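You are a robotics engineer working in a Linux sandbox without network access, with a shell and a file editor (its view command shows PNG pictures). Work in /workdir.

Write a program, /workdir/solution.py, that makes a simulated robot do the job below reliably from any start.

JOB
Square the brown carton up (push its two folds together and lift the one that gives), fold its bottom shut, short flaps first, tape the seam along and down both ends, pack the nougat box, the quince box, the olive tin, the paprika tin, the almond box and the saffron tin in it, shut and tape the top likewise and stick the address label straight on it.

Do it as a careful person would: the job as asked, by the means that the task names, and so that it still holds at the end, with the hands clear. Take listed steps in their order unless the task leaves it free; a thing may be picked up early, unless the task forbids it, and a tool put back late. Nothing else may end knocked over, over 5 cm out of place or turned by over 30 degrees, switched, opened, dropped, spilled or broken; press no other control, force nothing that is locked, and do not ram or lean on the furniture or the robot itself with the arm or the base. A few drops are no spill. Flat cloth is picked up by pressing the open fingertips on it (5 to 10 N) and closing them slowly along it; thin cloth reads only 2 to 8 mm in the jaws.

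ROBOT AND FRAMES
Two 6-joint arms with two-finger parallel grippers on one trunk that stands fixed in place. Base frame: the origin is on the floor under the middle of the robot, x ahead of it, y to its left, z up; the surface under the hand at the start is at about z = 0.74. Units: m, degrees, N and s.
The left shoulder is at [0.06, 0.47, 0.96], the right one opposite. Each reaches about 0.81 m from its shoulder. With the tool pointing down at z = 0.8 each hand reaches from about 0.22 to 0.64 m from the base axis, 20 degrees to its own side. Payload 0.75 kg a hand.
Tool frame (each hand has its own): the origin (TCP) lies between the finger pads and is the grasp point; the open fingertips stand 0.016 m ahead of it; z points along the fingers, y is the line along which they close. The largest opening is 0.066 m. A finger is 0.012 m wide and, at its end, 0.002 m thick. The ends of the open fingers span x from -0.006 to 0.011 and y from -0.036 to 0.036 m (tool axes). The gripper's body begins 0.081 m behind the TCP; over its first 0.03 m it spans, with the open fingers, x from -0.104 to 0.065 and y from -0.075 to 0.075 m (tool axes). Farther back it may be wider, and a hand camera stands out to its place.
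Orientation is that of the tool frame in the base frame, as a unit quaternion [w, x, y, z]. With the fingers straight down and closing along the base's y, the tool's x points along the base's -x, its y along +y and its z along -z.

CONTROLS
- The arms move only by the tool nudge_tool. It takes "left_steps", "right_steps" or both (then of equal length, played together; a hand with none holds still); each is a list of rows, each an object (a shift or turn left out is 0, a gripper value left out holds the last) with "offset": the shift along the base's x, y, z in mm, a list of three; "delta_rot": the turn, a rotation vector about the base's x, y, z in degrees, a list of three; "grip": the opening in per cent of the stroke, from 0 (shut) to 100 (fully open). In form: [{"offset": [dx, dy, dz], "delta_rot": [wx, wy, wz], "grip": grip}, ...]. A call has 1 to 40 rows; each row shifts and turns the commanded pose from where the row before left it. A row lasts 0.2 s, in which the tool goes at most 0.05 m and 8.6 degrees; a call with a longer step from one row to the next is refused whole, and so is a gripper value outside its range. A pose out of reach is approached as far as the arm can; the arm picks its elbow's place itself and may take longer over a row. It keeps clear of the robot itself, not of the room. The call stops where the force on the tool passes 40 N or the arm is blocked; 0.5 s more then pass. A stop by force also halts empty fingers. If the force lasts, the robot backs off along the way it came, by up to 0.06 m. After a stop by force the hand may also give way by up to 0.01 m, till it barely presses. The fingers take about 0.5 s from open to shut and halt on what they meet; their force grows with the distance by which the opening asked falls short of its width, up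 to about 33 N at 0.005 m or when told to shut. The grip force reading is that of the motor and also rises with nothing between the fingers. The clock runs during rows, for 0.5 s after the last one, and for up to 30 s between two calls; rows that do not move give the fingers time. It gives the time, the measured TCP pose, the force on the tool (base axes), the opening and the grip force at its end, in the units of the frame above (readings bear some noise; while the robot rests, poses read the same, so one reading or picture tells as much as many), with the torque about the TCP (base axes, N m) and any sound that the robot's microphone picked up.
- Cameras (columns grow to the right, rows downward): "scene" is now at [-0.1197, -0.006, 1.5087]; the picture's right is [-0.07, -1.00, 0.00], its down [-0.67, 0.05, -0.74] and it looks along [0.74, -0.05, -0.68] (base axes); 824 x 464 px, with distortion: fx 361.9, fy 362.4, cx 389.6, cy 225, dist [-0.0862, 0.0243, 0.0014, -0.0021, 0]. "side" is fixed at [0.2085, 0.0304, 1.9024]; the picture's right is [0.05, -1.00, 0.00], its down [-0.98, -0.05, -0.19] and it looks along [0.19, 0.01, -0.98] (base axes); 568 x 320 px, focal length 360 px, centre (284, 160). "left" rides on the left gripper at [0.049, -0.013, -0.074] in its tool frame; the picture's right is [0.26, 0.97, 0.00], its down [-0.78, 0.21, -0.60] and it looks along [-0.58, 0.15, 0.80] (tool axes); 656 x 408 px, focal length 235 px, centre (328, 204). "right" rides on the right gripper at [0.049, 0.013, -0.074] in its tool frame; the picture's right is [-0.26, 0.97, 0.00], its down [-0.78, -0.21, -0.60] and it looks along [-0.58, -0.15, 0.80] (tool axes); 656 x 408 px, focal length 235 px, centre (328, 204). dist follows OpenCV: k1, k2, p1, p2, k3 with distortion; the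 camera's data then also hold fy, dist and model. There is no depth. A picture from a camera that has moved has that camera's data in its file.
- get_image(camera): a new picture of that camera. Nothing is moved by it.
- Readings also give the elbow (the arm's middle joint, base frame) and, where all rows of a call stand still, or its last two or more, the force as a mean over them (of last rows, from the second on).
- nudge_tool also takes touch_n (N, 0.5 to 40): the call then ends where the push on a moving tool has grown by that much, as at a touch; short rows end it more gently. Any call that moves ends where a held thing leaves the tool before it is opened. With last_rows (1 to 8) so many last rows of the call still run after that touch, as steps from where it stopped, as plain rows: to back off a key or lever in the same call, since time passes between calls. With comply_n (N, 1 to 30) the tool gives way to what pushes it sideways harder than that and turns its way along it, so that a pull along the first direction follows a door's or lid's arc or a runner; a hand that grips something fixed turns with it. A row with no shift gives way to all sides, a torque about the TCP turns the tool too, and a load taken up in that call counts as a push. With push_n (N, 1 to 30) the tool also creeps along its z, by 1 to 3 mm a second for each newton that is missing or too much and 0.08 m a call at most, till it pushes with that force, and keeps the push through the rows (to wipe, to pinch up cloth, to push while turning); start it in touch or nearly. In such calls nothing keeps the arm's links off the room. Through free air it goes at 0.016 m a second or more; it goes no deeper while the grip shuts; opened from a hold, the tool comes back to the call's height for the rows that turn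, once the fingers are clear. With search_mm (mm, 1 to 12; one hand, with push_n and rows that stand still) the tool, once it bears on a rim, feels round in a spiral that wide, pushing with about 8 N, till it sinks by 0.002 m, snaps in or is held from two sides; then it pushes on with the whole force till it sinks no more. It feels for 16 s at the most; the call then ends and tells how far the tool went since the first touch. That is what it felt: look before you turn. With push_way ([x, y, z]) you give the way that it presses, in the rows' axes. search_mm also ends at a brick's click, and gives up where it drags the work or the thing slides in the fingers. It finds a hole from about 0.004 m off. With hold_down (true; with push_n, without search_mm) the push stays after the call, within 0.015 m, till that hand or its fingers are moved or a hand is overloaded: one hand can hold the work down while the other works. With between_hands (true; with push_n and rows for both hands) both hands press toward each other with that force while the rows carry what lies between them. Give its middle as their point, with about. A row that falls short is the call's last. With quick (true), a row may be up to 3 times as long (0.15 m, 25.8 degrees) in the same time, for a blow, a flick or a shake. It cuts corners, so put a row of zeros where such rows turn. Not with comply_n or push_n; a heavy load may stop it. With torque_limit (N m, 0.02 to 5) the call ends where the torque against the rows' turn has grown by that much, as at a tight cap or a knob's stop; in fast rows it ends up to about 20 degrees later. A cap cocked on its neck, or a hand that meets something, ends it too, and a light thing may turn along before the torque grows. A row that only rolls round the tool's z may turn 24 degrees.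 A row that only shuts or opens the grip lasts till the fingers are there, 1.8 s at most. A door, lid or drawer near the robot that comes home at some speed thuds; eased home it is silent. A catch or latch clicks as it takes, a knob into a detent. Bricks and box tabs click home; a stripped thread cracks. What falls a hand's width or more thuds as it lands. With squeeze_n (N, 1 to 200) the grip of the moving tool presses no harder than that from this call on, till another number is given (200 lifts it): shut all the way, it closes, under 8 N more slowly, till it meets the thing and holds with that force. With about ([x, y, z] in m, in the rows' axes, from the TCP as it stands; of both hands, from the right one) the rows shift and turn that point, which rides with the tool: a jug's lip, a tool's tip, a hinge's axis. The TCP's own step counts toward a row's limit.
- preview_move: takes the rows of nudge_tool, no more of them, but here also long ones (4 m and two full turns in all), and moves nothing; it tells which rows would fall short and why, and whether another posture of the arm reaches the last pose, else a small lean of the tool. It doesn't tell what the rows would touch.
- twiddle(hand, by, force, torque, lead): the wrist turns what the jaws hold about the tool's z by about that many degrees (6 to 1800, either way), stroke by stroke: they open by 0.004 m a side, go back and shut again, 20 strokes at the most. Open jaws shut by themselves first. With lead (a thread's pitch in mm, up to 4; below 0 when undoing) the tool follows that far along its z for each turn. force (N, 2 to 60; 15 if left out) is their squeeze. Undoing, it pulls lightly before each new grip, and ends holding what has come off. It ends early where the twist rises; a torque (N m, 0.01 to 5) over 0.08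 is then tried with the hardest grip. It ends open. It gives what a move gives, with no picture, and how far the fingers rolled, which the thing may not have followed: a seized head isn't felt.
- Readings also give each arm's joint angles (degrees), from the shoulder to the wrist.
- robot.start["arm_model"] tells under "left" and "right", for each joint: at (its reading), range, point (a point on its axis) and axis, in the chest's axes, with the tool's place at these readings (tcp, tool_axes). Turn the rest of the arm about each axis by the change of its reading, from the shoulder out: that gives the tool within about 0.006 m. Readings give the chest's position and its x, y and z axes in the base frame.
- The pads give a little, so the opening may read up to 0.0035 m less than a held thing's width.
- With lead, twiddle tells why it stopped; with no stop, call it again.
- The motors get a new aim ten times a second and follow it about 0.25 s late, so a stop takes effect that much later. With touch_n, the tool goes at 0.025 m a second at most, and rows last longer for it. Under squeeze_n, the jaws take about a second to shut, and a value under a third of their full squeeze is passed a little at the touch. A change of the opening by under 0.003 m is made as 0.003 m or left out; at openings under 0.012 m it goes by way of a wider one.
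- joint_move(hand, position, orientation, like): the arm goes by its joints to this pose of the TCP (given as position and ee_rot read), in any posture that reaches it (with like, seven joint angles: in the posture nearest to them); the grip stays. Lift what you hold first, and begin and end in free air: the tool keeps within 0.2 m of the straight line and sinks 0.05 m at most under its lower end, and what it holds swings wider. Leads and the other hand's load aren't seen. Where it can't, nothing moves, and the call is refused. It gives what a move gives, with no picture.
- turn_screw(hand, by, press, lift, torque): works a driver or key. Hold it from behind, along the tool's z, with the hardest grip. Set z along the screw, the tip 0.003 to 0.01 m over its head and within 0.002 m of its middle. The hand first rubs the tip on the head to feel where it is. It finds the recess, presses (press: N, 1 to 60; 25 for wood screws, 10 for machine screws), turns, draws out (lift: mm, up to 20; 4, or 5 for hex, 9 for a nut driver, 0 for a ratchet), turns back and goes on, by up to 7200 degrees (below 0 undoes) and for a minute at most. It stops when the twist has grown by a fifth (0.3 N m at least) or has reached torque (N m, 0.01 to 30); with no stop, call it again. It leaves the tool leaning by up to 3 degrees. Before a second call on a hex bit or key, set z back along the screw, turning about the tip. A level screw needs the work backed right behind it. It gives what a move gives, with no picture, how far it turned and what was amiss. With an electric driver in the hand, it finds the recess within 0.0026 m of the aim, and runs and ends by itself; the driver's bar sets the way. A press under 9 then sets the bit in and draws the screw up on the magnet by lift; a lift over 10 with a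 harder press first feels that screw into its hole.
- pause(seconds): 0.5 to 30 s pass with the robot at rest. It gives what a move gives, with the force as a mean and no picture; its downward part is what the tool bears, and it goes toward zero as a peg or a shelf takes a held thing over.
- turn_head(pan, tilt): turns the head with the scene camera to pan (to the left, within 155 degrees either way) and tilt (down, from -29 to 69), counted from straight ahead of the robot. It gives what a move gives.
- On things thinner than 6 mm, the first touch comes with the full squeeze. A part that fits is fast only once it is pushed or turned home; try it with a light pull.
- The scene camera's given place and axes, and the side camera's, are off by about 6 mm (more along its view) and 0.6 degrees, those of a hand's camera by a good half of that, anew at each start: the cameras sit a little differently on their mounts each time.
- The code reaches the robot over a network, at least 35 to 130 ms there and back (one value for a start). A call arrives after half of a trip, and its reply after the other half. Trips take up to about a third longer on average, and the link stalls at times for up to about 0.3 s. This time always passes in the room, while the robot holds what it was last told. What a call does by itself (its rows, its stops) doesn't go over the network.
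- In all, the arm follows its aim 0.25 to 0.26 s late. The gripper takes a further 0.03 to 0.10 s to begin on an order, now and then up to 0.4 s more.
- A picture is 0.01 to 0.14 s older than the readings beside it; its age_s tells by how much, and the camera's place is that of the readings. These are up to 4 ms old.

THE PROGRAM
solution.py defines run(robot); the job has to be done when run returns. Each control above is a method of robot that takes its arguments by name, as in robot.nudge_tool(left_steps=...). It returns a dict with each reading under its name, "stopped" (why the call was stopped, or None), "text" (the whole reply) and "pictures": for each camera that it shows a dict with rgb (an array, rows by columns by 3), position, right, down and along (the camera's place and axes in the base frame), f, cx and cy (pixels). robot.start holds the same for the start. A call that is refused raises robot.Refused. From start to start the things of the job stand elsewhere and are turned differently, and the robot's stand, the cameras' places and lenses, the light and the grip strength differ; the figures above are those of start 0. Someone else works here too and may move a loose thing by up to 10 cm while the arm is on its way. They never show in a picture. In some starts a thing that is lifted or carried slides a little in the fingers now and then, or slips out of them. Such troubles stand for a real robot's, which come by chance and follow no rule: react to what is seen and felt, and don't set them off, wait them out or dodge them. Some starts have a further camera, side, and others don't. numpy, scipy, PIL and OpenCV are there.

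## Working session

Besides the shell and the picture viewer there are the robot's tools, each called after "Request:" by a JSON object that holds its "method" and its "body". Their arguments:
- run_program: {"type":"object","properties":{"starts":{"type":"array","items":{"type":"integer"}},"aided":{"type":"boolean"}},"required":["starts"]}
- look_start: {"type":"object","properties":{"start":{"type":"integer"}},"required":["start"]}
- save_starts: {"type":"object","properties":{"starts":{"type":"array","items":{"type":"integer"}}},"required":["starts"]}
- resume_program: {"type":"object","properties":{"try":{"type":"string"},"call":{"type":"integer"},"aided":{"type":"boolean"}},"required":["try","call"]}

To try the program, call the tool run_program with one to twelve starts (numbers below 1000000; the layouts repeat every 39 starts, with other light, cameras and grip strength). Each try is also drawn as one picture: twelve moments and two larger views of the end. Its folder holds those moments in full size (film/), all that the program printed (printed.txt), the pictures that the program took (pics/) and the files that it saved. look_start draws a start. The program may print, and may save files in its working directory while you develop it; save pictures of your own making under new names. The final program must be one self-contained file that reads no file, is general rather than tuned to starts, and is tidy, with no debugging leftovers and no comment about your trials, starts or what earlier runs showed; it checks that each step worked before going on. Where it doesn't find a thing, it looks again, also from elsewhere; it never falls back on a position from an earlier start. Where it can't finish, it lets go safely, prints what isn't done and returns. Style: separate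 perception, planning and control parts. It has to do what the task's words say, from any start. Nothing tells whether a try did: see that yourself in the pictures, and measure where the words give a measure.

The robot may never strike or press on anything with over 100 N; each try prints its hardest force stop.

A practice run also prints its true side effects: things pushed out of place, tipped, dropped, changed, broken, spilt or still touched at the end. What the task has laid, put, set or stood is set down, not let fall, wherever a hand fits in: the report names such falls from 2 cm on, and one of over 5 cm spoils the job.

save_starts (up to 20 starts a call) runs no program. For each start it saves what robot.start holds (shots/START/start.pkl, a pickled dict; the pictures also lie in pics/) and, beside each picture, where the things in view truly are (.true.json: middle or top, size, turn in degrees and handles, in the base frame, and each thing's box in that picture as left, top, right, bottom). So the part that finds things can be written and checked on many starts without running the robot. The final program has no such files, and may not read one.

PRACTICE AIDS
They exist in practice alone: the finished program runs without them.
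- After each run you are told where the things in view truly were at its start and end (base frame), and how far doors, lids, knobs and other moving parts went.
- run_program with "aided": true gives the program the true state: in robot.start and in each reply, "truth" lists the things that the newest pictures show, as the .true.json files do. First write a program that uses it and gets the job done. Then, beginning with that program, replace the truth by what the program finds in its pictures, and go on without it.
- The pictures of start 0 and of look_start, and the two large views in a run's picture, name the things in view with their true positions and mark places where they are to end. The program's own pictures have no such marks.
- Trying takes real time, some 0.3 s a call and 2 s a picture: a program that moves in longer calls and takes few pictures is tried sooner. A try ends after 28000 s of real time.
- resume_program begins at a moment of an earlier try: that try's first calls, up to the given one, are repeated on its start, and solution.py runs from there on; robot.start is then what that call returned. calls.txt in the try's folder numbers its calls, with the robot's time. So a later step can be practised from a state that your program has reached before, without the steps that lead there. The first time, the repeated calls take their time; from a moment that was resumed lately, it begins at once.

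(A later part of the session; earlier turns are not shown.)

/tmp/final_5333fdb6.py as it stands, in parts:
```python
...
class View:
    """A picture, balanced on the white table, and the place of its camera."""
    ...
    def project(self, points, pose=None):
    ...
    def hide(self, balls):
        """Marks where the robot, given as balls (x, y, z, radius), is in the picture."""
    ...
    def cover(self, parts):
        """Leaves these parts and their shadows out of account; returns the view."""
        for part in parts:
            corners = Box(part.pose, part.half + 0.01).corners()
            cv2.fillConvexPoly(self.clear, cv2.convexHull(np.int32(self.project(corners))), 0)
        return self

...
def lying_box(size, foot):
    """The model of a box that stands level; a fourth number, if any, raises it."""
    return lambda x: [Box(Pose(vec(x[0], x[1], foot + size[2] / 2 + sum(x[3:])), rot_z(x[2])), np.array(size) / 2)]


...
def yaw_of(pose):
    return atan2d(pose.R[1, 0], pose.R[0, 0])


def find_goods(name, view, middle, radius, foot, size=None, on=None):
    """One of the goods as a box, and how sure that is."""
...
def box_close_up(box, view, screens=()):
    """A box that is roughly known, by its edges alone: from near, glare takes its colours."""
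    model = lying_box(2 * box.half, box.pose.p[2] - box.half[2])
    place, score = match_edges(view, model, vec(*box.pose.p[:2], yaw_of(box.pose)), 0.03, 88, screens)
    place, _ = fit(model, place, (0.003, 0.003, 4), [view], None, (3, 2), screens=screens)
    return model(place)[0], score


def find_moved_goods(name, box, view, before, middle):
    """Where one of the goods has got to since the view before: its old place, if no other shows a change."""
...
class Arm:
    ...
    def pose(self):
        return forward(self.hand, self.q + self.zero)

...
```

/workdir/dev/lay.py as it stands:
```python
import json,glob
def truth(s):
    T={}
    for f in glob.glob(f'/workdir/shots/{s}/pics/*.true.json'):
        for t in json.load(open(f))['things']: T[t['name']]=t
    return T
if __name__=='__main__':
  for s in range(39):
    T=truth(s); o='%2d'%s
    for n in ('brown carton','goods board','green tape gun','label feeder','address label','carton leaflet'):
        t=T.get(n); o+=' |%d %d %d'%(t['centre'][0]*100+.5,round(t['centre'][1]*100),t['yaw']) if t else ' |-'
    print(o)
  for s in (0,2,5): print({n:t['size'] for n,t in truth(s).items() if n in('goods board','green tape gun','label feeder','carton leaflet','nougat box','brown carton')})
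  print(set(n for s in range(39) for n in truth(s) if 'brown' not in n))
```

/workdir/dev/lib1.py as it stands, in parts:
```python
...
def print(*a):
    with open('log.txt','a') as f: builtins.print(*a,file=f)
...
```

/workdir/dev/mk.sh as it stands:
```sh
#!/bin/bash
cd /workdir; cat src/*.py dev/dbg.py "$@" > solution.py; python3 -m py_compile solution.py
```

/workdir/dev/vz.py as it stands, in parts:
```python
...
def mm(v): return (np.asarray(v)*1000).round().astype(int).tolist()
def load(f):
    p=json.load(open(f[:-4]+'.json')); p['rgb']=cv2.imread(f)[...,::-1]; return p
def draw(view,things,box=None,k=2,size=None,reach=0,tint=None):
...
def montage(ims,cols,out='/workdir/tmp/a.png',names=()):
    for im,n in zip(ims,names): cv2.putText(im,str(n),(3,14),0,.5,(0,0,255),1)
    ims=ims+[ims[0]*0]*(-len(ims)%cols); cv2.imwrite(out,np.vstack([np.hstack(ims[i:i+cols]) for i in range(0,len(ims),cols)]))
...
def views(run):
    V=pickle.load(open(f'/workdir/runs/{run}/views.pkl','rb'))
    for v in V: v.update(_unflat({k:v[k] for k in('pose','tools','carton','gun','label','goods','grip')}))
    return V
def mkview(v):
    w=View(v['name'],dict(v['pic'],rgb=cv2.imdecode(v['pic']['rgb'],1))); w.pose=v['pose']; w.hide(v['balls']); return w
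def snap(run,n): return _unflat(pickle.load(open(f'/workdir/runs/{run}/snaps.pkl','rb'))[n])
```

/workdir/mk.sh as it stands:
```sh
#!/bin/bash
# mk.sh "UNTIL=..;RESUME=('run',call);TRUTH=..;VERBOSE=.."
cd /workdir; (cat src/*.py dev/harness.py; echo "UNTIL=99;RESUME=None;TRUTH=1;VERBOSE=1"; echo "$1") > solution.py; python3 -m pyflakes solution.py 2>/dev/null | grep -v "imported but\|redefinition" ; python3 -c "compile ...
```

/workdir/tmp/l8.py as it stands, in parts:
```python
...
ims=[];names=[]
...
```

```bash
cd /workdir && sed -n 20,92p src/b_vision.py; sed -n 188,370p src/b_vision.py; sed -n 64,80p src/g_job.py; cat dev/vz.py | head -80
```

```text
    return cv2.getStructuringElement(cv2.MORPH_ELLIPSE, (2 * int(radius) + 1,) * 2)


class View:
    """A picture, balanced on the white table, and the place of its camera."""

    def __init__(self, name, picture):
        self.name, self.picture = name, picture
        self.told = Pose(picture["position"], frame(picture["along"], x=np.array(picture["right"], float)))
        self.pose = self.told
        self.joints = None
        self.focal = vec(picture["f"], picture.get("fy", picture["f"]))
        self.centre = vec(picture["cx"], picture["cy"]) - 0.5
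        self.distortion = np.array(picture.get("dist", np.zeros(5)), float)
        self.rgb = picture["rgb"].astype(np.float32)
        self.clear = np.ones(self.rgb.shape[:2], np.float32)
        self.rgb /= self.white()
        r, g, b = cv2.split(cv2.GaussianBlur(self.rgb, (0, 0), 0.7))
        self.value = np.maximum(np.maximum(r, g), b)
        self.saturation = (self.value - np.minimum(np.minimum(r, g), b)) / (self.value + 0.03)
        self.hue = atan2d((g - b) * 0.866, r - (g + b) / 2)

    def white(self):
        table = np.stack(np.meshgrid(np.linspace(0.3, 0.6, 30), np.linspace(-0.6, 0.6, 90), [TABLE]), -1)[:, :, 0]
        for pixels in (sample(self.rgb, self.project(table)).reshape(-1, 3), self.rgb[::4, ::4].reshape(-1, 3)):
            pixels = pixels[pixels.min(1) > np.maximum(0.8 * pixels.max(1), 110)]
            if len(pixels) > 100:
                bluish = pixels[:, 2] / pixels[:, 0]
                pixels = pixels[bluish >= np.percentile(bluish, 30)]
                return np.median(pixels[pixels.min(1) >= np.median(pixels.min(1))], 0)
        return np.float32(215)

    def project(self, points, pose=None):
        local = (pose or self.pose).inverse() @ points
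        flat = local[..., :2] / np.maximum(local[..., 2:], 1e-3)
        if self.distortion.any():
            k1, k2, p1, p2, _ = self.distortion
            square = np.minimum((flat ** 2).sum(-1, keepdims=True), 4)
            skew = 2 * (flat @ (p2, p1))[..., None]
            flat = flat * (1 + k1 * square + k2 * square ** 2 + skew) + square * (p2, p1)
        return flat * self.focal + self.centre

    def hide(self, balls):
        """Marks where the robot, given as balls (x, y, z, radius), is in the picture."""
        height, width = self.clear.shape
        uv = np.stack(np.meshgrid(np.arange(1.5, width, 4), np.arange(1.5, height, 4)), -1)
        flat = cv2.undistortPoints(((uv - self.centre) / self.focal).reshape(-1, 1, 2), np.eye(3), self.distortion)
        rays = np.c_[flat[:, 0], np.ones(len(flat))]
        rays /= np.linalg.norm(rays, axis=1, keepdims=True)
        middles = self.pose.inverse() @ balls[:, :3]
        grazing = (middles ** 2).sum(1) - balls[:, 3] ** 2
        hit = (rays @ middles[grazing > 0].T > np.sqrt(grazing[grazing > 0])).any(1)
        self.clear = cv2.resize(np.float32(~hit).reshape(uv.shape[:2]), (width, height))

    def cover(self, parts):
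        """Leaves these parts and their shadows out of account; returns the view."""
        for part in parts:
            corners = Box(part.pose, part.half + 0.01).corners()
            cv2.fillConvexPoly(self.clear, cv2.convexHull(np.int32(self.project(corners))), 0)
        return self

    def tint(self, hue, width, least, most=2.0):
        """How well each pixel has this hue, and a saturation between least and most."""
        return np.float32(ramp(np.abs(wrap(self.hue - hue)), width + 5, width - 1)
                          * ramp(self.saturation, least - 0.05, least + 0.05)
                          * ramp(self.saturation, most + 0.05, most - 0.05))

    def on_plane(self, image, middle, radius, cell):
        """The picture as seen from above on the level plane through middle: x along rows, y down."""
        steps = np.arange(-round(radius / cell), round(radius / cell) + 1) * cell
        uv = self.project(np.stack(np.meshgrid(steps, steps, [0]), -1)[:, :, 0] + middle)
        return sample(image, uv) * sample(self.clear, uv)



class Edge:
    """A straight piece of an outline, with the way out of the thing."""

    def __init__(self, start, end, out):
        self.pose, self.length = Pose(start, frame(end - start, x=out)), norm(end - start)

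    def edges(self, eye, step):
        out = unit(cross(Z, eye))
        along = np.linspace(0.1, 0.9, 12)[:, None] * Z * self.length
        return along, 0 * along + Z, 0 * along + out * np.sign(out[0])

    def blocks(self, eye, points, beyond=False):
        return np.zeros(len(points), bool)


class Outline:
    """Points on the edges of some parts that a view should show, and the edges found near them."""

    def __init__(self, parts, view, only=None, screens=()):
        eye, rows = view.pose.p, []
        for i in range(len(parts)) if only is None else only:
            pose = parts[i].pose
            local, along, out = parts[i].edges(pose.inverse() @ eye, max(4 * norm(pose.p - eye) / view.focal[0], 0.003))
            rows.append(np.c_[np.full(len(local), i), local, pose @ local, along @ pose.R.T, out @ pose.R.T])
        index, local, points, along, out = np.split(np.concatenate(rows), [1, 4, 7, 10], axis=1)
        uv = view.project(points)
        tangent = view.project(points + along * 1e-4) - uv
        normal = tangent[:, ::-1] * (1, -1) / (np.linalg.norm(tangent, axis=1, keepdims=True) + 1e-12)
        normal *= np.sign(((view.project(points + out * 1e-4) - uv) * normal).sum(1, keepdims=True))
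        keep = (points - eye) @ view.pose.R[:, 2] > 0.02
        if len(uv):
            keep &= sample(view.clear, uv[None])[0] > 0.99
        keep &= ~np.any([part.blocks(eye, points + out * 0.0012) for part in [*parts, *screens]], axis=0)
        self.view, self.index, self.local = view, index[keep, 0].astype(int), local[keep]
        self.points, self.uv, self.normal = points[keep], uv[keep], normal[keep]
        self.rim = ~np.any([part.blocks(eye, (points + out * 0.003)[keep], True) for part in parts], axis=0)
        self.offset, self.strength = np.zeros((2, keep.sum()))

    def search(self, reach, tint=None):
        """Seeks within reach pixels across each edge: on the rim for the end of the tint, else for any step."""
        if not len(self.uv):
            return self
        steps = np.arange(-reach - 3, reach + 4)
        across = self.uv[:, None] + self.normal[:, None] * steps[:, None]
        lines = [across + self.normal[:, None, ::-1] * (side, -side) for side in (-1.3, 0, 1.3)]
        colour = sum(sample(self.view.rgb, line) for line in lines) / 3

        def step_in(values):
            return (values[:, 4:-2] + values[:, 5:-1] - values[:, 2:-4] - values[:, 1:-5]) / 2

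        change = step_in(colour)
        strength = np.linalg.norm(change, axis=2) / (colour[:, 3:-3].mean(2) + 0.25) * 2.5
        if tint is not None:
            fading = -step_in(sum(sample(tint, line) for line in lines) / 3)
            strength = np.where(self.rim[:, None], fading * (1 + 0.2 * np.tanh(strength)), strength * (reach <= 4))
            change = change - 0.85 * change.mean(2, keepdims=True) * self.rim[:, None, None]
        strength = strength * (sample(self.view.clear, across)[:, 3:-3] > 0.99)
        best = (strength * (1 - 0.35 * np.abs(steps[3:-3]) / (reach + 1))).argmax(1)
        rows = np.arange(len(best))
        window = colour[rows[:, None], best[:, None] + np.arange(7)]
        slope = np.maximum(np.einsum("nsc,nc->ns", np.diff(window, axis=1), change[rows, best]), 0) ** 2 + 1e-12
        self.offset = best - reach + slope @ np.arange(-2.5, 3) / slope.sum(1)
        self.strength = np.minimum(strength[rows, best], 1)
        return self

    def misses(self, parts, pose=None):
        """How many pixels each point, as these parts have it, lies off the edge found for it."""
        axes, places = np.array([part.pose.R for part in parts]), np.array([part.pose.p for part in parts])
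        points = places[self.index] + np.einsum("nij,nj->ni", axes[self.index], self.local)
        return ((self.view.project(points, pose) - self.uv) * self.normal).sum(1) - self.offset


def fit(model, guess, spread, views, tint=None, reaches=(10, 6, 3, 2), cameras=None, screens=(), prior=None):
    """Adjusts the numbers of a model till its edges lie on those in the views.

    model turns the numbers into parts, cameras (if given) into the views' poses; spread tells how
    far each may be off. Returns them and the share of the rim that was found where it should be.
    """
    x, spread = np.array(guess, float), np.array(spread, float)
    prior = x.copy() if prior is None else prior
    tints = [tint and tint(view) for view in views]

    def misses(x):
        parts, poses = model(x), cameras(x) if cameras else [None] * len(views)
        return np.concatenate([outline.misses(parts, pose) for outline, pose in zip(outlines, poses)])

    for reach in reaches:
        for view, pose in zip(views, cameras(x) if cameras else ()):
            view.pose = pose
        outlines = [Outline(model(x), view, screens=screens).search(reach, t) for view, t in zip(views, tints)]
        trust = ramp(np.concatenate([outline.strength for outline in outlines]), 0.15, 0.5)
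        left = misses(x)
        slopes = np.array([(misses(x + d * 1e-3) - left) / 1e-3 for d in np.diag(spread)]).T
        move = np.zeros(len(x))
        for scale in np.linspace(max(reach / 2, 0.7), max(reach / 6, 0.7), 6):
            weighted = slopes.T * trust / (1 + ((left + slopes @ move) / scale) ** 2) / (4 + scale ** 2)
            move = -np.linalg.solve(weighted @ slopes + np.eye(len(x)), weighted @ left + (x - prior) / spread)
        x = x + move * spread
    for view, pose in zip(views, cameras(x) if cameras else ()):
        view.pose = pose
    return x, support(model(x), views, tint, screens)


def support(parts, views, tint=None, screens=()):
    """The share of the parts' rim that the views show where it should be."""
    outlines = [Outline(parts, view, screens=screens).search(3, tint and tint(view)) for view in views]
    found = sum((o.rim & (o.strength > 0.25) & (np.abs(o.offset) < 1.5)).sum() for o in outlines)
    return found / max(sum(o.rim.sum() for o in outlines), 20)


def match(view, likeness, model, middle, radius, yaws, cell=0.003, unlike=0, on=None):
    """Seeks a thing within radius of middle, and on a box if that is given, by its likeness in each pixel.

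    model turns (x, y, yaw) into parts, of which the first so many are unlike the thing.
    Returns the best (x, y, yaw) and its score, 1 at best.
    """
    eye, shadows = view.pose.p, []
    for yaw in yaws:
        rays = [part.corners() - eye for part in model(vec(*middle[:2], yaw))]
        shadows.append([(eye + r * (middle[2] - eye[2]) / np.minimum(r[:, 2:], -0.02) - middle)[:, :2] for r in rays])
    border = 0.012
    half = int(np.ceil((max(np.abs(s).max() for shadow in shadows for s in shadow) + border) / cell)) + 1
    seen = view.on_plane(2 * likeness - 1, middle, (round(radius / cell) + half) * cell, cell)
    steps = np.arange(-round(radius / cell), round(radius / cell) + 1) * cell
    places = np.stack(np.meshgrid(middle[0] + steps, middle[1] + steps, [on.pose.p[2] if on else 0]), -1)[:, :, 0]
    barred, best = np.float32(on.distance(places) > 0) if on else 0, (-9.0, None)
    for yaw, shadow in zip(yaws, shadows):
        inside = np.zeros((2 * half + 1,) * 2, np.float32)
        for i, points in reversed(list(enumerate(shadow))):
            cv2.fillConvexPoly(inside, cv2.convexHull(np.int32((points / cell + half) * 16)), int(i >= unlike), shift=4)
        ring = cv2.dilate(inside, disc(border / cell)) - inside
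        scores = cv2.matchTemplate(seen, 0.6 * inside / inside.sum() - 0.4 * ring / ring.sum(), cv2.TM_CCORR)
        _, score, _, (column, row) = cv2.minMaxLoc(scores - barred)
        if score > best[0]:
            best = (score, vec(*places[row, column, :2], yaw))
    return best[1], best[0]


def edge_gauge(view, blur):
    """A function that tells how well an outline lies on edges of the picture, for each set of places of its points."""
    soft = np.log(cv2.GaussianBlur(view.rgb, (0, 0), blur) + 0.15)
    slopes = [cv2.Sobel(soft, -1, 1 - k, k) * view.clear[..., None] * blur / 8 for k in (0, 1)]

    def gauge(outline, places):
        uv = view.project(places)
        across, along = (np.linalg.norm(sum(sample(slopes[k], uv) * way[:, k:k + 1] for k in (0, 1)), axis=2)
                         for way in (outline.normal, outline.normal[:, ::-1] * (1, -1)))
        return np.clip((across - along) / 0.1, -0.3, 1).mean(1)
    return gauge


def match_edges(view, model, guess, radius, turn, screens=(), cell=0.002):
    """The (x, y, yaw) near the guess at which the model's edges lie best on edges of the picture."""
    gauge = edge_gauge(view, max(0.6 * cell * view.focal[0] / norm(view.pose.p - model(guess)[0].pose.p), 0.8))
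    steps = np.arange(-radius, radius + 1e-6, cell)
    shifts = np.array([(x, y, 0) for x in steps for y in steps])
    best = (-1.0, guess)
    for yaw in guess[2] + np.arange(-turn, turn + 1, 4):
        outline = Outline(model(vec(*guess[:2], yaw)), view, screens=screens)
        if len(outline.uv) > 10:
            scores = gauge(outline, outline.points + shifts[:, None])
            if scores.max() > best[0]:
                best = (scores.max(), vec(*(guess[:2] + shifts[scores.argmax(), :2]), yaw))
    return best[1], best[0]
    def line_up(self, plan, see, openings, flips=None, but=()):
        """Takes the hands to where their strokes begin, and looks whether the thing is still in its place.

        plan() gives the strokes that each hand may choose from; see() tells how far the thing has moved.
        """
        for attempt in range(4):
            ways = plan()
            chosen = {h: self.approach(h, strokes, openings[h], (flips or {}).get(h, (False,)), (*ways, *but))
                      for h, strokes in ways.items()}
            if see() < MOVED:
                trimmed = {h: most_like(chosen[h], strokes) for h, strokes in plan().items()}
                if all(self.arms[h].reaches(stroke) for h, stroke in trimmed.items()):
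                    return trimmed
                if attempt:
                    return chosen
        raise Failure("the thing does not stay in its place")

"""offline helpers: from vz import *"""
import sys,glob,json,pickle,time
sys.path.insert(0,'/workdir/dev')
exec(''.join(open(f).read() for f in sorted(glob.glob('/workdir/src/[a-g]*.py'))))
from lay import truth
np.set_printoptions(precision=1,suppress=True,linewidth=200)
def mm(v): return (np.asarray(v)*1000).round().astype(int).tolist()
def load(f):
    p=json.load(open(f[:-4]+'.json')); p['rgb']=cv2.imread(f)[...,::-1]; return p
def draw(view,things,box=None,k=2,size=None,reach=0,tint=None):
    im=np.uint8(np.clip(view.rgb*215*(.6+.4*view.clear[...,None]),0,255))[...,::-1]; O=[Outline(p,view) for p in things]
    if box is None:
        uv=np.concatenate([o.uv for o in O]+[np.zeros((0,2))]); uv=uv if len(uv) else np.array([[0,0],[600,400.]]); c=(uv.min(0)+uv.max(0))/2; r=(uv.max(0)-uv.min(0))/2+8
        s=np.array(size or (2*r*k)); r=s/2*max(2*r/s); box=np.r_[c-r,c+r]
    box=np.array(box,float); k=size[0]/(box[2]-box[0]) if size else k; size=size or tuple(int(x) for x in (box[2:]-box[:2])*k)
    im=cv2.warpAffine(np.ascontiguousarray(im),np.array([[k,0,-k*box[0]],[0,k,-k*box[1]]]),size,flags=cv2.INTER_CUBIC)
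    for o in O:
        for u,r in zip(o.uv,o.rim): cv2.circle(im,tuple(((u-box[:2])*k).round().astype(int).tolist()),1,(255,0,255) if r else (255,255,0),-1)
    return im
def montage(ims,cols,out='/workdir/tmp/a.png',names=()):
    for im,n in zip(ims,names): cv2.putText(im,str(n),(3,14),0,.5,(0,0,255),1)
    ims=ims+[ims[0]*0]*(-len(ims)%cols); cv2.imwrite(out,np.vstack([np.hstack(ims[i:i+cols]) for i in range(0,len(ims),cols)]))
def shot(s,cam):
    st=pickle.load(open(f'/workdir/shots/{s}/start.pkl','rb')); v=View(cam,st['pictures'][cam])
    v.hide(np.concatenate([arm_balls(h,np.delete(st[h+'_joint angles'],2),.066) for h in HANDS])); return v
def survey(run):
    V,T,ml,mr=pickle.load(open(f'/workdir/runs/{run}/views.pkl','rb')); s=int(run.split('start')[1])
    E=Eyes(pickle.load(open(f'/workdir/shots/{s%39}/start.pkl','rb'))); E.mounts={'left':Pose(**ml),'right':Pose(**mr)}
    for v in V: v['pic']['rgb']=cv2.imdecode(v['pic']['rgb'],1)
    def mk(i): v=V[i]; return E.view(v['name'],v['pic'],v['q'],np.concatenate([arm_balls(h,v['q'][h]+E.zero(h),.066) for h in HANDS]))
    return E,V,T,mk
RUNS=['071_start%d'%s for s in (17,3,35,2,14)]
def free_sizes():
    i0=Outline.__init__
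    def init(s,parts,*a,**k): i0(s,parts,*a,**k); s.h0=np.array([p.half for p in parts])+1e-9
    def misses(s,parts,pose=None):
        A,P,H=[np.array(x) for x in zip(*[(p.pose.R,p.pose.p,p.half+1e-9) for p in parts])]
        return ((s.view.project(P[s.index]+np.einsum("nij,nj->ni",A[s.index],s.local*(H/s.h0)[s.index]),pose)-s.uv)*s.normal).sum(1)-s.offset
    Outline.__init__,Outline.misses=init,misses
def rooms():
    o={}
    for s,(th,n,g) in pickle.load(open('/workdir/tmp/rooms.pkl','rb')).items():
        r=Room(); r.things|={k:[Box(Pose(p,R),h) if t=='Box' else Cylinder(Pose(p,R),h[0],h[2]) for t,p,R,h in P] for k,P in th.items() if k not in('table','platform')}; r.gun_home=Pose(**g); o[s]=(r,Carton(*n,LYING),Pose(**g))
    return o
exec(open('/workdir/dev/harness.py').read().split('class Spy')[0].replace("def log(","def _log("))
def views(run):
    V=pickle.load(open(f'/workdir/runs/{run}/views.pkl','rb'))
    for v in V: v.update(_unflat({k:v[k] for k in('pose','tools','carton','gun','label','goods','grip')}))
    return V
def mkview(v):
    w=View(v['name'],dict(v['pic'],rgb=cv2.imdecode(v['pic']['rgb'],1))); w.pose=v['pose']; w.hide(v['balls']); return w
def snap(run,n): return _unflat(pickle.load(open(f'/workdir/runs/{run}/snaps.pkl','rb'))[n])
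```

```bash
cd /workdir && export PYTHONPATH=dev:tmp:$PYTHONPATH OMP_NUM_THREADS=1; ./mk.sh "UNTIL=9;RESUME=None;TRUTH=0;VERBOSE=0"; cat dev/harness.py | head -150; grep -n "MOVED =\|SURE =" src/*.py
```

```text
# ---------------------------------------------------------------- development harness
import builtins, pickle, time, glob, copy, traceback, sys, os
np.set_printoptions(precision=1, suppress=True, linewidth=200)
def log(*a):
    with open('log.txt','a') as f: builtins.print(*a,file=f)
def mm(v): return (np.asarray(v)*1000).round().astype(int).tolist()
def _panels(th,fl):
    e=vec(cosd(th),0,sind(th)); n=vec(-sind(th),0,cosd(th)); A=vec(-.105,0,.0035); B=vec(.105,0,.0035)
    W={'front':((A+B)/2-Z*.002,Z,.049),'back':((A+B)/2+e*.14+Z*.002,-Z,.049),'left':(A+e*.07+n*.002,-n,.045),'right':(B+e*.07-n*.002,n,.045)}; o={}
    for k,(c,inw,h) in W.items():
        o['brown carton' if k=='front' else f'brown carton {k} wall']=c
        for s,nm in ((-1,'bottom'),(1,'top')):
            nm=f'brown carton {k} {nm} flap'; a=fl.get(nm,0); o[nm]=c+s*Y*h+.035*(s*Y*cosd(a)+inw*sind(a))
    return o
_TH=[0]
def true_carton(T,like,off=0*Z):
    fl={n:t['now'] for n,t in T.items() if 'flap' in n}
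    ths=[t['now'] if 'back' not in n else 180-t['now'] for n,t in T.items() if n.endswith('wall')]; th=_TH[0]=ths[0] if ths else _TH[0] or (180-like.corner if like.stance==UPRIGHT else like.corner); P=_panels(th,fl)
    ns=[n for n in P if n in T]
    if len(ns)<3 and like.stance==UPRIGHT and 'brown carton' in T and 'brown carton inside' in T and abs(T['brown carton']['centre'][2]-.79)<.004:
        f=vec(*T['brown carton']['centre']); d=unit((T['brown carton inside']['top']-f)*(1,1,0)); y=T['brown carton']['yaw']; w=cross(Z,heading(y)); y+=180*(w@d<0)
        c=Carton(*(f+cross(Z,heading(y))*.072+off)[:2],y,180-th if ths else like.corner,UPRIGHT,[fl.get(f'brown carton {k} top flap',np.nan) for k in ('right','back','left','front')]).facing(like.yaw)
        c.seen=~np.isnan(c.flaps); c.flaps=np.where(c.seen,c.flaps,like.flaps); c.odd=False; return c
    if len(ns)<3: return None
    A=np.array([P[n] for n in ns]); B=np.array([T[n]['centre'] for n in ns]); R=Rotation.align_vectors(B-B.mean(0),A-A.mean(0))[0].as_matrix(); K=Pose(B.mean(0)-R@A.mean(0),R)
    m=K@(vec(0,0,.0035)+.07*vec(cosd(th),0,sind(th)))+off; yaw=atan2d(R[1,0],R[0,0])
    if abs(R[2,1])<.7: c=Carton(*m[:2],like.yaw+wrap(yaw-like.yaw),th,LYING,like.flaps*0); c.odd=abs(R[2,2])<.99; return c
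    up=R[2,1]>0; end='top' if up else 'bottom'; order=('right','front','left','back') if up else ('right','back','left','front')
    c=Carton(*m[:2],yaw,180-th if up else th,UPRIGHT if up else ON_FLAPS,[fl.get(f'brown carton {k} {end} flap',np.nan) for k in order]).facing(like.yaw)
    c.seen=~np.isnan(c.flaps); c.flaps=np.where(c.seen,c.flaps,like.flaps); c.odd=abs(R[2,1])<.995 or abs(m[2]-c.middle[2])>.004; return c
def true_gun(t,off=0*Z):
    from scipy.optimize import least_squares
    c=np.array(t['centre'])+off; d=np.array(t['handles'][0])+off-c; way=unit(d*(1,1,0)); p=atan2d(d[2],norm(d[:2]))+10.7
    nose,up=-way*cosd(p)-Z*sind(p),Z*cosd(p)-way*sind(p); R0=np.column_stack([nose,up,cross(nose,up)]) if t['tilt']>45 else rot_z(t['yaw'])
    def f(w):
        R=from_rotvec(w)@R0; return np.r_[(R@vec(-.093,-.0175,0)-d)/.0006,(np.degrees(np.arccos(np.clip(R[2,2],-1,1)))-t['tilt'])/.3,wrap(atan2d(R[1,0],R[0,0])-t['yaw'])/.3]
    R=from_rotvec(least_squares(f,np.zeros(3)+.01).x)@R0; return Pose(c-R@GUN_CENTRE,R)
def gs(g,c): d=g.p-c.top; return 'al %d sd %d up %d p %.0f roll %.0f yaw %.0f'%(*mm([-d@c.u,d@c.w,d[2]]),atan2d(-g.R[2,0],g.R[2,1]),np.degrees(np.arcsin(g.R[2,2])),np.degrees(np.arcsin(-g.R[:,2]@c.u)))
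def grip_error(g,tool): e=(tool@GUN_GRIP.inverse()).inverse()@g; return 'shift %s turn %s'%(mm(e@GUN_GRIP.p-GUN_GRIP.p),to_rotvec(e.R).round())
def cs(c): return '%s %s y%.0f c%.1f %s'%(c.stance[:2],mm(c.middle[:2]),c.yaw,c.corner,c.flaps.round().astype(int).tolist() if c.stance!=LYING else '')+(' ODD' if getattr(c,'odd',0) else '')
def _flat(o):
    if isinstance(o,(Pose,Box,Carton,Arm,Room,Eyes)): return ('@',type(o).__name__,_flat(o.__dict__))
    if isinstance(o,dict): return {k:_flat(v) for k,v in o.items()}
    if isinstance(o,list): return [_flat(v) for v in o]
    return copy.deepcopy(o)
def _unflat(o):
    if isinstance(o,tuple) and o and isinstance(o[0],str) and o[0]=='@': x=object.__new__(globals()[o[1]]); x.__dict__.update(_unflat(o[2])); return x
    if isinstance(o,dict): return {k:_unflat(v) for k,v in o.items()}
    if isinstance(o,list): return [_unflat(v) for v in o]
    return o
class Spy:
    def __init__(s,robot): s.r=robot; s.start=robot.start; s.Refused=robot.Refused; s.T={}; s.n=0; s.t=robot.start.get('time_s',0)
    def __getattr__(s,name):
        def call(**k):
            r=getattr(s.r,name)(**k); s.n+=1; s.t=r.get('time_s',s.t); s.last=r
            if name=='get_image': s.T={t['name']:t for t in r.get('truth') or []}
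            odd=[k[:60] for k in r if 'reach' in k]
            if r.get('stopped') or odd or r.get('sound'): log('  !%d t%d'%(s.n,s.t),sys._getframe(1).f_code.co_name,(r.get('stopped') or '')[:75],*odd,r.get('sound') or '',r.get('left_ft_force'),r.get('right_ft_force'))
            return r
        return call
class DevJob(Job):
    def __init__(s,robot):
        if 'left_position' not in robot.start: robot.start=robot.pause(seconds=.5)
        spy=Spy(robot); s.V=[]; s.snaps={}; s.off=0*Z; s.done=0
        if RESUME:
            C=[(_unflat(pickle.load(open(f'/workdir/runs/{r}/snaps.pkl','rb'))[n]),n) for r,n in (RESUME if isinstance(RESUME,list) else [RESUME])]; s.robot=spy; s.body=Body(spy)
            snap,spy.n=min(C,key=lambda c:abs(c[0].get('t',0)-spy.t)*.1*('t' in c[0])+sum(norm(c[0]['arms'][h].q-s.body.arms[h].q) for h in HANDS)); s.feeder_glares=False; s.taken=dict.fromkeys(HANDS); s.piles=dict(EMPTY); s.__dict__.update(snap); s.room.gun_home=snap.get('gun_home') or s.room.gun_home; s.gun_found=snap.get('gun_found') or s.room.gun_home
            s.body.arms=s.arms; s.body.left,s.body.right=s.arms['left'],s.arms['right']; s.body.take(robot.start)
        else: Job.__init__(s,spy)
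    def snap(s,name):
        s.t=s.robot.t
        s.snaps[s.robot.n]=_flat({k:v for k,v in s.__dict__.items() if k not in('robot','body','V','W','snaps','overview','taken')}); log('== %s call %d t%d'%(name,s.robot.n,s.robot.t))
    def look(s,name='scene',hiding=HANDS):
        v=Job.look(s,name,hiding); s.seen=s.robot.T; s.W=getattr(s,'W',[])[-3:]+[v]
        s.V.append(dict(name=name,n=s.robot.n,by=[sys._getframe(i).f_code.co_name for i in range(1,5)],pic=dict(v.picture,rgb=cv2.imencode('.png',v.picture['rgb'])[1]),T=s.robot.T,off=s.off,
            **_flat(dict(pose=v.pose,balls=np.concatenate([s.balls(h) for h in hiding]),tools={h:a.pose for h,a in s.arms.items()},carton=s.carton,gun=s.gun,label=s.label,goods=s.goods,grip=getattr(s,'grip',None)))))
        return v
    def say(s,*hs): log('  t%d'%s.robot.t,sys._getframe(2).f_code.co_name,*[f"{h[0]}:{mm(s.arms[h].pose.p)} sh{mm(s.arms[h].shortfall)} F{s.arms[h].force.round().astype(int).tolist()} w{s.arms[h].opening*1000:.1f}" for h in hs])
    def work(s,strokes,*a,**k):
        ok=Job.work(s,strokes,*a,**k)
        if getattr(s,'P',None) is not None: s.P.append(' '.join('%d/%d'%tuple(mm([(t-s.carton.middle)@s.carton.u,t[2]-TABLE])) for t in (s.arms[h].pose@vec(BACK_EDGE,0,TIP) for h in HANDS))+';')
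        if getattr(s,'K',None) is not None: s.K.append('%.1f/%d'%(s.body.right.overload,1000*s.body.right.shortfall@s.carton.w))
        if VERBOSE>3: s.look(); c=true_carton(s.seen,s.carton,s.off); log('  now',s.robot.n,c and cs(c))
        if VERBOSE>2: s.say(*strokes)
        return ok
    def hold(s,t):
        Job.hold(s,t)
        if VERBOSE>1: s.say(*HANDS); s.look(); c=true_carton(s.seen,s.carton,s.off); log('  held',c and cs(c))
    def pop_open(s,h):
        s.P=[]; r=Job.pop_open(s,h)
        if r: c=true_carton(s.seen,s.carton,s.off); log("  POP FAILED",h,r,cs(s.carton),'->',c and cs(c),*s.P)
        s.P=None; return r
    def overbend(s,t):
        if getattr(s,'P',None): c=true_carton(s.seen,s.carton,s.off); log("  POP",c and round(c.corner),*s.P[:-1])
        s.P=None; Job.overbend(s,t)
    def find_the_rest(s,view):
        t=[t for t in (true_carton(v['T'],s.carton) for v in s.V[-8:]) if t]; t=t and t[-1]
        if t: s.off=(s.carton.middle-t.middle)*(1,1,0); log('flat',cs(s.carton),'true',cs(t),'zero',s.eyes.zero('left'),s.eyes.zero('right'))
        Job.find_the_rest(s,view)
    def judge(s,old,what):
        t=true_carton(s.seen,s.carton.with_flaps(dict(enumerate(old.flaps))),s.off) if s.seen else None; c=s.carton
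        if t is None: log('  %s %d ?'%(what,s.robot.n),cs(c)); return None
        bad=norm(t.middle-c.middle)>.005 or abs(t.yaw-c.yaw)>3 or abs(t.corner-c.corner)>3.5 or np.abs(t.flaps-c.flaps).max()>12
        if bad or VERBOSE or t.odd or norm(t.middle-old.middle)>.012: log('  %s %d'%(what,s.robot.n),cs(t),*(['!!VISION',cs(c)] if bad else ['d',mm((c.middle-t.middle)[:2]),'%.1f %.1f'%(c.yaw-t.yaw,c.corner-t.corner)]))
        if bad and TRUTH: s.note_carton(t); return norm(t.middle-old.middle)
    def see_carton(s,*a,**k):
        old=s.carton; t0=time.process_time()
        try: r=Job.see_carton(s,*a,**k)
        except Failure:
            if not (TRUTH and s.seen): raise
            log('  !!LOST'); r=0
        s.V[-1]['args']=(a,k); r2=s.judge(old,sys._getframe(1).f_code.co_name)
        return r if r2 is None else r2
    def see_gun_in_hand(s,*a):
        try: Job.see_gun_in_hand(s,*a)
        finally:
            t=s.seen.get('green tape gun'); arm=s.arms['right']; g=arm.pose@s.grip.inverse(); t=t and true_gun(t,s.off)
            if VERBOSE>1 or t and norm(t.p-g.p)>.008 or sys.exc_info()[0]: log('   gun %d'%s.robot.n,gs(g,s.carton),'| true',t and gs(t,s.carton),t and grip_error(t,arm.pose),'w%.1f'%(arm.opening*1000),sys.exc_info()[1] or '')
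    def roll(s,leg,lead=0,**k):
        Job.roll(s,leg,lead,**k)
        if leg=='onto the far end': s.L.append('%.0f:%.1f'%(lead*1000,(s.t6-s.arms['right'].twist)/(cross((s.arms['right'].pose@s.grip.inverse()).p-s.arms['right'].pose.p,-s.carton.u)@s.arms['right'].pose.R[:,2])))
        if leg=="up the far end": log('   far',*s.L,'w%.1f'%(s.arms['right'].opening*1000))
        if VERBOSE>1 and lead: log('   ',leg,'lead %.1f t6 %.2f'%(lead*1000,s.arms['right'].twist),gs(s.arms['right'].pose@s.grip.inverse(),s.carton))
        if VERBOSE>2 and lead:
            s.look(); t=s.seen.get('green tape gun'); c=true_carton(s.seen,s.carton,s.off); log('      true',t and gs(true_gun(t,s.off),c or s.carton),c and cs(c))
    def press_on(s,*a):
        if VERBOSE>1: log('    free t6 %.2f'%s.arms['right'].twist)
        s.L=[]; s.t6=s.arms['right'].twist
        return Job.press_on(s,*a)
    def keep_abreast(s,strokes):
        s.K=[]; r=Job.keep_abreast(s,strokes); log('   abreast',s.robot.n,list(strokes)[-1][0]*(len(strokes)==1),*s.K,'z',*[mm(s.arms[h].shortfall[2]) for h in HANDS]); s.K=None; return r
    def span_long_flaps(s):
        r=Job.span_long_flaps(s); m=s.arms['left'].pose.p-spanning(s.carton)[-1][0].p; t=true_carton(s.seen,s.carton,s.off)
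        log('   span',r,mm([m@s.carton.w,m[2]]),t and 'c%.1f %d %d'%(t.corner,*t.flaps[[1,3]])); return r
    def lift_gun_off(s): log('   lift off',s.robot.n,sys.exc_info()[1]); Job.lift_gun_off(s)
    def bare_part(s):
        n=len(s.V); r=Job.bare_part(s); c=s.carton; o=[]; P=np.linspace(.032,.096,5)
        for w in s.W[-min(3,len(s.V)-n-1):]:
            o+=[w.name[0]]+mm([tape_on_lid(c,w,(-.016,0,.016)),tape_on_end(c,w,NEAR)] if w.name=='scene' else [tape_on_lid(c,w,-P)] if w.name=='right' else [tape_on_lid(c,w,P),tape_on_end(c,w,FAR)])
        w=s.W[-1]; log('  taped',r or True,s.robot.n,*o)
        return r
    def grasp(s,strokes,force,*a):
        Job.grasp(s,strokes,force,*a)
        if force==10: log('   felt',s.robot.n,'%.1f'%(s.arms['left'].opening*1000),mm(sys._getframe(1).f_locals['size']))
    def find_dropped(s,n):
        r=Job.find_dropped(s,n); t=s.seen.get(n); b=s.goods[n]
        log('  dropped',s.robot.n,n,r,mm(2*b.half),mm(b.pose.p),'true',t and (mm(t['centre']+s.off),t['tilt'])); return r
    def see_which(s,*a): r=Job.see_which(s,*a); s.judge(a[0],'which'); return r
src/g_job.py:8:MOVED = 0.015
```

Request:
{"method": "run_program", "body": {"starts": [602], "aided": true}}

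```text
start 602: the program ran to its end; ended at 877 s after 439 calls; force stops 0; side effects: none; picture: runs/149_start602/film.png
truly, at the start (base frame, m): brown carton middle [0.406, 0.068, 0.742], turned -90.0 degrees; nougat box middle [0.415, 0.449, 0.762], turned 79.0 degrees; brown carton inside top [0.363, 0.068, 0.813], turned -90.0 degrees; quince box middle [0.484, 0.383, 0.767], turned 79.0 degrees; olive tin middle [0.503, 0.485, 0.765], turned 79.0 degrees; paprika tin middle [0.56, 0.358, 0.77], turned 79.0 degrees; almond box middle [0.582, 0.469, 0.768], turned 79.0 degrees; saffron tin middle [0.634, 0.401, 0.762], turned 79.0 degrees; address label middle [0.437, -0.415, 0.815], turned -90.0 degrees; brown carton back bottom flap middle [0.322, -0.072, 0.751], turned to 0.0 degrees (shut 90.0, open 0.0); brown carton front bottom flap middle [0.322, 0.068, 0.742], turned to 0.0 degrees (shut 90.0, open 0.0); brown carton left bottom flap middle [0.326, 0.103, 0.748], turned to 0.0 degrees (shut 90.0, open 0.0); brown carton back wall middle [0.405, -0.072, 0.751], turned to 178.0 degrees (shut 90.0, open 0.0); brown carton left wall middle [0.406, 0.103, 0.748], turned to 2.0 degrees (shut 90.0, open 0.0); brown carton back top flap middle [0.489, -0.072, 0.751], turned to 0.0 degrees (shut 90.0, open 0.0); brown carton front top flap middle [0.489, 0.068, 0.742], turned to 0.0 degrees (shut 90.0, open 0.0)
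truly, at the end (base frame, m): brown carton middle [0.359, 0.051, 0.79], turned 33.0 degrees; nougat box middle [0.45, 0.019, 0.759], turned 123.0 degrees; brown carton inside top [0.399, -0.009, 0.748], turned 33.0 degrees; quince box middle [0.414, -0.035, 0.761], turned 125.0 degrees; olive tin middle [0.341, -0.027, 0.762], turned 121.0 degrees; paprika tin middle [0.375, 0.023, 0.764], turned 123.0 degrees; almond box middle [0.416, -0.035, 0.796], turned -57.0 degrees; saffron tin middle [0.379, 0.028, 0.796], turned -57.0 degrees; address label middle [0.437, -0.415, 0.815], turned -90.0 degrees; label feeder middle [0.475, -0.415, 0.777], turned -90.0 degrees; goods board middle [0.513, 0.43, 0.745], turned 79.0 degrees; green tape gun middle [0.427, -0.261, 0.769], turned 0.0 degrees; brown carton front top flap middle [0.341, 0.079, 0.849], turned to -71.4 degrees (shut 90.0, open 0.0); brown carton left top flap middle [0.31, -0.068, 0.87], turned to -0.1 degrees (shut 90.0, open 0.0); brown carton back top flap middle [0.458, -0.098, 0.848], turned to -74.4 degrees (shut 90.0, open 0.0)
truly, parts that move: brown carton back bottom flap turns from 90 (shut) to 0 (open) degrees: 0 at the start, -9.9 to 90.7 on the way, 90.3 at the end; brown carton front bottom flap turns from 90 (shut) to 0 (open) degrees: 0 at the start, -3.3 to 90.7 on the way, 90.4 at the end; brown carton left bottom flap turns from 90 (shut) to 0 (open) degrees: 0 at the start, 0 to 138.8 on the way, 90 at the end; brown carton back wall turns from 90 (shut) to 0 (open) degrees: 178 at the start, 45 to 178 on the way, 90.3 at the end; brown carton left wall turns from 90 (shut) to 0 (open) degrees: 2 at the start, 2 to 135 on the way, 89.7 at the end; brown carton back top flap turns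 from 90 (shut) to 0 (open) degrees: 0 at the start, -127.8 to 0.6 on the way, -74.4 at the end; brown carton front top flap turns from 90 (shut) to 0 (open) degrees: 0 at the start, -122.5 to 1.7 on the way, -71.4 at the end; brown carton left top flap turns from 90 (shut) to 0 (open) degrees: 0 at the start, -0.1 to 0 on the way, -0.1 at the end
```

```bash
cd /workdir && cp /tmp/final_5333fdb6.py solution.py; export PYTHONPATH=dev:tmp:$PYTHONPATH OMP_NUM_THREADS=1; sed -n '/== packing/,$p' runs/149_start602/log.txt | cut -c1-200; sed -n 150,200p dev/harness.py | cut -c1-330; grep -n "SURE" src/*.py | head -3; sed -n 316,332p src/g_job.py; grep -n -A22 "^def picking" src/e_plan.py
```

```text
== packing the goods call 308 t638
  nougat box 331 !!VISION [-9, -30, 0] -7 tilt 0
  nougat box 334 !!VISION [-51, -39, 0] -4 tilt 0
  dropped 338 nougat box True [100, 42, 24] [452, 481, 762] true ([448, 480, 762], 0)
   felt 345 40.9 [100, 42, 24]
   felt 360 45.5 [66, 46, 34]
   felt 378 43.7 [66, 44, 30]
   felt 395 35.6 [50, 36, 40]
   felt 413 39.2 [60, 40, 36]
   felt 430 33.6 [42, 34, 24]
== end call 439 t876
cpu 84
    def see_which(s,*a): r=Job.see_which(s,*a); s.judge(a[0],'which'); return r
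    def see_lying_carton(s): old=s.carton; Job.see_lying_carton(s); s.judge(old,'lying')
    def check(s,name,centre,yaw,period):
        t=getattr(s,'seen',{}).get(name)
        if not t: return None
        d=centre-t['centre']-s.off; a=wrap(yaw-t['yaw'],period); bad=norm(d[:2])>.007 or abs(a)>6
        if s.done and (bad and (norm(d[:2])>.007 or t['tilt']<45) or VERBOSE) or norm(d[:2])>.02: log('  %s %d'%(name,s.robot.n),'!!VISION' if bad else '',mm(d),round(a),'tilt',t['tilt'])
        return (np.array(t['centre'])+s.off,yaw-a) if bad and TRUTH else None
    def note_gun(s,g):
        if sys._getframe(1).f_code.co_name!='put_gun_down':
            t=s.check('green tape gun',g@GUN_CENTRE,yaw_of(g),360)
            if t: g=lying_gun((*t[0][:2],t[1]))
        Job.note_gun(s,g)
    def note_feeder(s,p):
        t=s.check('address label',p[0].pose.p,yaw_of(p[0].pose)-90,180); Job.note_feeder(s,feeder_parts((*t[0][:2],t[1]+90)) if t else p)
    def note_goods(s,n,b):
        t=sys._getframe(1).f_code.co_name!='take_stock' and s.check(n,b.pose.p,yaw_of(b.pose),180); Job.note_goods(s,n,Box(Pose(t[0],rot_z(t[1])),b.half) if t else b)
def run(robot):
    job=DevJob(robot); t0=time.process_time()
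    try:
        steps=job.steps()
        while job.done<min(len(steps),UNTIL):
            job.snap(steps[job.done][0]); job.carry_out(steps[job.done][1]); job.done+=1
        job.snap('end')
    except Exception: log(traceback.format_exc(limit=-4).replace('^','').replace('~','')); job.let_go()
    finally:
        log('cpu %d'%(time.process_time()-t0)); pickle.dump(job.V,open('views.pkl','wb')); pickle.dump(job.snaps,open('snaps.pkl','wb'))
src/g_job.py:7:SURE, PLAIN = 0.45, 0.7
src/g_job.py:160:            if score < SURE:
src/g_job.py:162:        if score < SURE / 2:
        return views

    def find_the_rest(self, view):
        leaflet, score = find_leaflet(view)
        if score > 0.6:
            self.room.things["leaflet"] = leaflet
        view.cover(self.room.things["leaflet"])
        board = self.room.things["board"] = self.seek("board", find_board, view, "left", vec(0.48, 0.38, TABLE))
        middle = board[0].pose.p
        for name in GOODS:
            self.note_goods(name, self.seek(name, lambda v: find_goods(name, v, middle, 0.17, TABLE + BOARD[2], on=board[0]),
                                            view, "left", middle))
        middle = vec(0.43, -0.28, TABLE)
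        self.note_gun(self.seek("tape gun", lambda v: find_gun(v, middle, 0.22), view, "right", middle))
        middle = vec(0.48, -0.45, TABLE)
        self.note_feeder(self.seek("label feeder", lambda v: find_feeder([v], middle, 0.18), view, "right", middle))

518:def picking(name, box):
519-    """Ways to take one of the goods; the hand looks from the first stop."""
520-    ways = []
521-    for turn in (0, 180):
522-        tool = box.pose @ Pose(0 * Z, rot_z(turn)) @ goods_grip(name, box.half)
523-        tips = tool @ (Z * TIP)
524-        leant = at_tips(tips, frame(within_reach("left", tips, tool.R[:, 2]), y=tool.R[:, 1]))
525-        ways.append((tool.gap(leant)[1], [stop(leant + Z * z) for z in (0.085, 0.034, 0, 0.03, 0.09)]))
526-    return [stroke for _, stroke in sorted(ways, key=lambda way: way[0])]
527-
528-
529-def tipping(box, tool, home):
530-    """Ways to lean a box that the tool has taken past its balance, so that it lies down at home; it is let go at stop 2."""
531-    grip, strokes = box.pose.inverse() @ tool, []
532-    for turn, side in itertools.product((0, 180, 90, 270, 45, 135, 225, 315), (1, -1)):
533-        R = home.pose.R @ rot_z(turn)
534-        edge = home.pose.p - R[:, 1] * side * box.half[2] + Z * (0.002 - home.half[2])
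535-        down = Pose(edge, R @ rot_x(-47 * side)) @ Pose(box.half * (0, -side, 1), np.eye(3)) @ grip
536-        back = down - down.R[:, 2] * 0.045
537-        strokes.append([stop(p) for p in (down + Z * 0.08, down + Z * 0.015, down, back, back + Z * 0.06)])
538-    return strokes
539-
540-
```

```bash
cd /workdir && export PYTHONPATH=dev:tmp:$PYTHONPATH OMP_NUM_THREADS=1; cat > tmp/g1.py <<'E'
from vz import *
V=views('149_start602'); ims=[];names=[]
for v in V:
    if 320<v['n']<346:
        w=mkview(v); b=v['goods']['nougat box']; t=v['T'].get('nougat box'); sc=[x for k,x in v['goods'].items() if k!='nougat box']
        o=''
        if v['name']=='left':
            b2,s=box_close_up(b,w,sc); o=(mm(b2.pose.p),round(yaw_of(b2.pose)),round(s,2))
            ims.append(draw(w,[[b2]],box=(0,0,656,408),size=(492,306))); names.append(v['n'])
        print(v['n'],v['name'],v['by'][:2],mm(b.pose.p),t and (mm(t['centre']+v['off']),t['yaw']),o)
        if v['name']=='scene': S=v
montage(ims,3,names=names)
G=[v for v in V if v['n']<331][-1]['goods']
R=snap('149_start602',308)['room']
def sv(n):
    w=View('scene',load('runs/148_start602/pics/%d_scene.png'%n)); w.pose=S['pose']; w.hide(S['balls']); return w.cover(R.things['leaflet'])
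a,b=sv(293),sv(300); box=G['nougat box']
p=find_moved_goods('nougat box',box,b,a,(box.pose.p+S['carton'].middle)/2); print(mm(p[:2]),p[2])
for r in (.08,.15):
    x,s=find_goods('nougat box',b,box.pose.p,r,.75); print(mm(x.pose.p),yaw_of(x.pose),s)
u=a.project(box.pose.p); B=(u[0]-90,u[1]-90,u[0]+110,u[1]+60)
montage([draw(a,[[box]],box=B,size=(600,450)),draw(b,[lying_box(2*box.half,.75)(p),[x]],box=B,size=(600,450))],2,out='tmp/b.png')
E
python3 tmp/g1.py
```

```text
323 scene ['see_carton', 'see_carton'] [419, 446, 762] ([417, 446, 762], 79.0) 
324 scene ['look_over_table', 'pack_all'] [419, 446, 762] ([417, 446, 762], 79.0) 
326 left ['see_goods', '<lambda>'] [419, 446, 762] ([417, 446, 762], 79.0) ([420, 448, 762], 79, np.float64(0.89))
331 left ['see_goods', 'take_goods'] [420, 448, 762] ([448, 480, 762], 79.0) ([439, 450, 762], 72, np.float64(0.45))
334 scene ['look_over_table', 'find_dropped'] [439, 450, 762] ([448, 480, 762], 79.0) 
336 left ['look_closely', 'find_dropped'] [397, 442, 762] ([448, 480, 762], 79.0) ([399, 472, 762], 79, np.float64(0.59))
338 left ['look_closely', 'find_dropped'] [397, 442, 762] ([448, 480, 762], 79.0) ([399, 466, 762], 79, np.float64(0.47))
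340 left ['see_goods', '<lambda>'] [452, 481, 762] ([448, 480, 762], 79.0) ([452, 481, 762], 78, np.float64(0.97))
343 left ['see_goods', 'take_goods'] [452, 481, 762] ([448, 480, 762], 79.0) ([452, 481, 762], 78, np.float64(0.94))
[431, 508] 165.0
[335, 375, 762] 97.76410981825931 0.3857142857142857
[335, 375, 762] 97.76410981825931 0.3857142857142857
```

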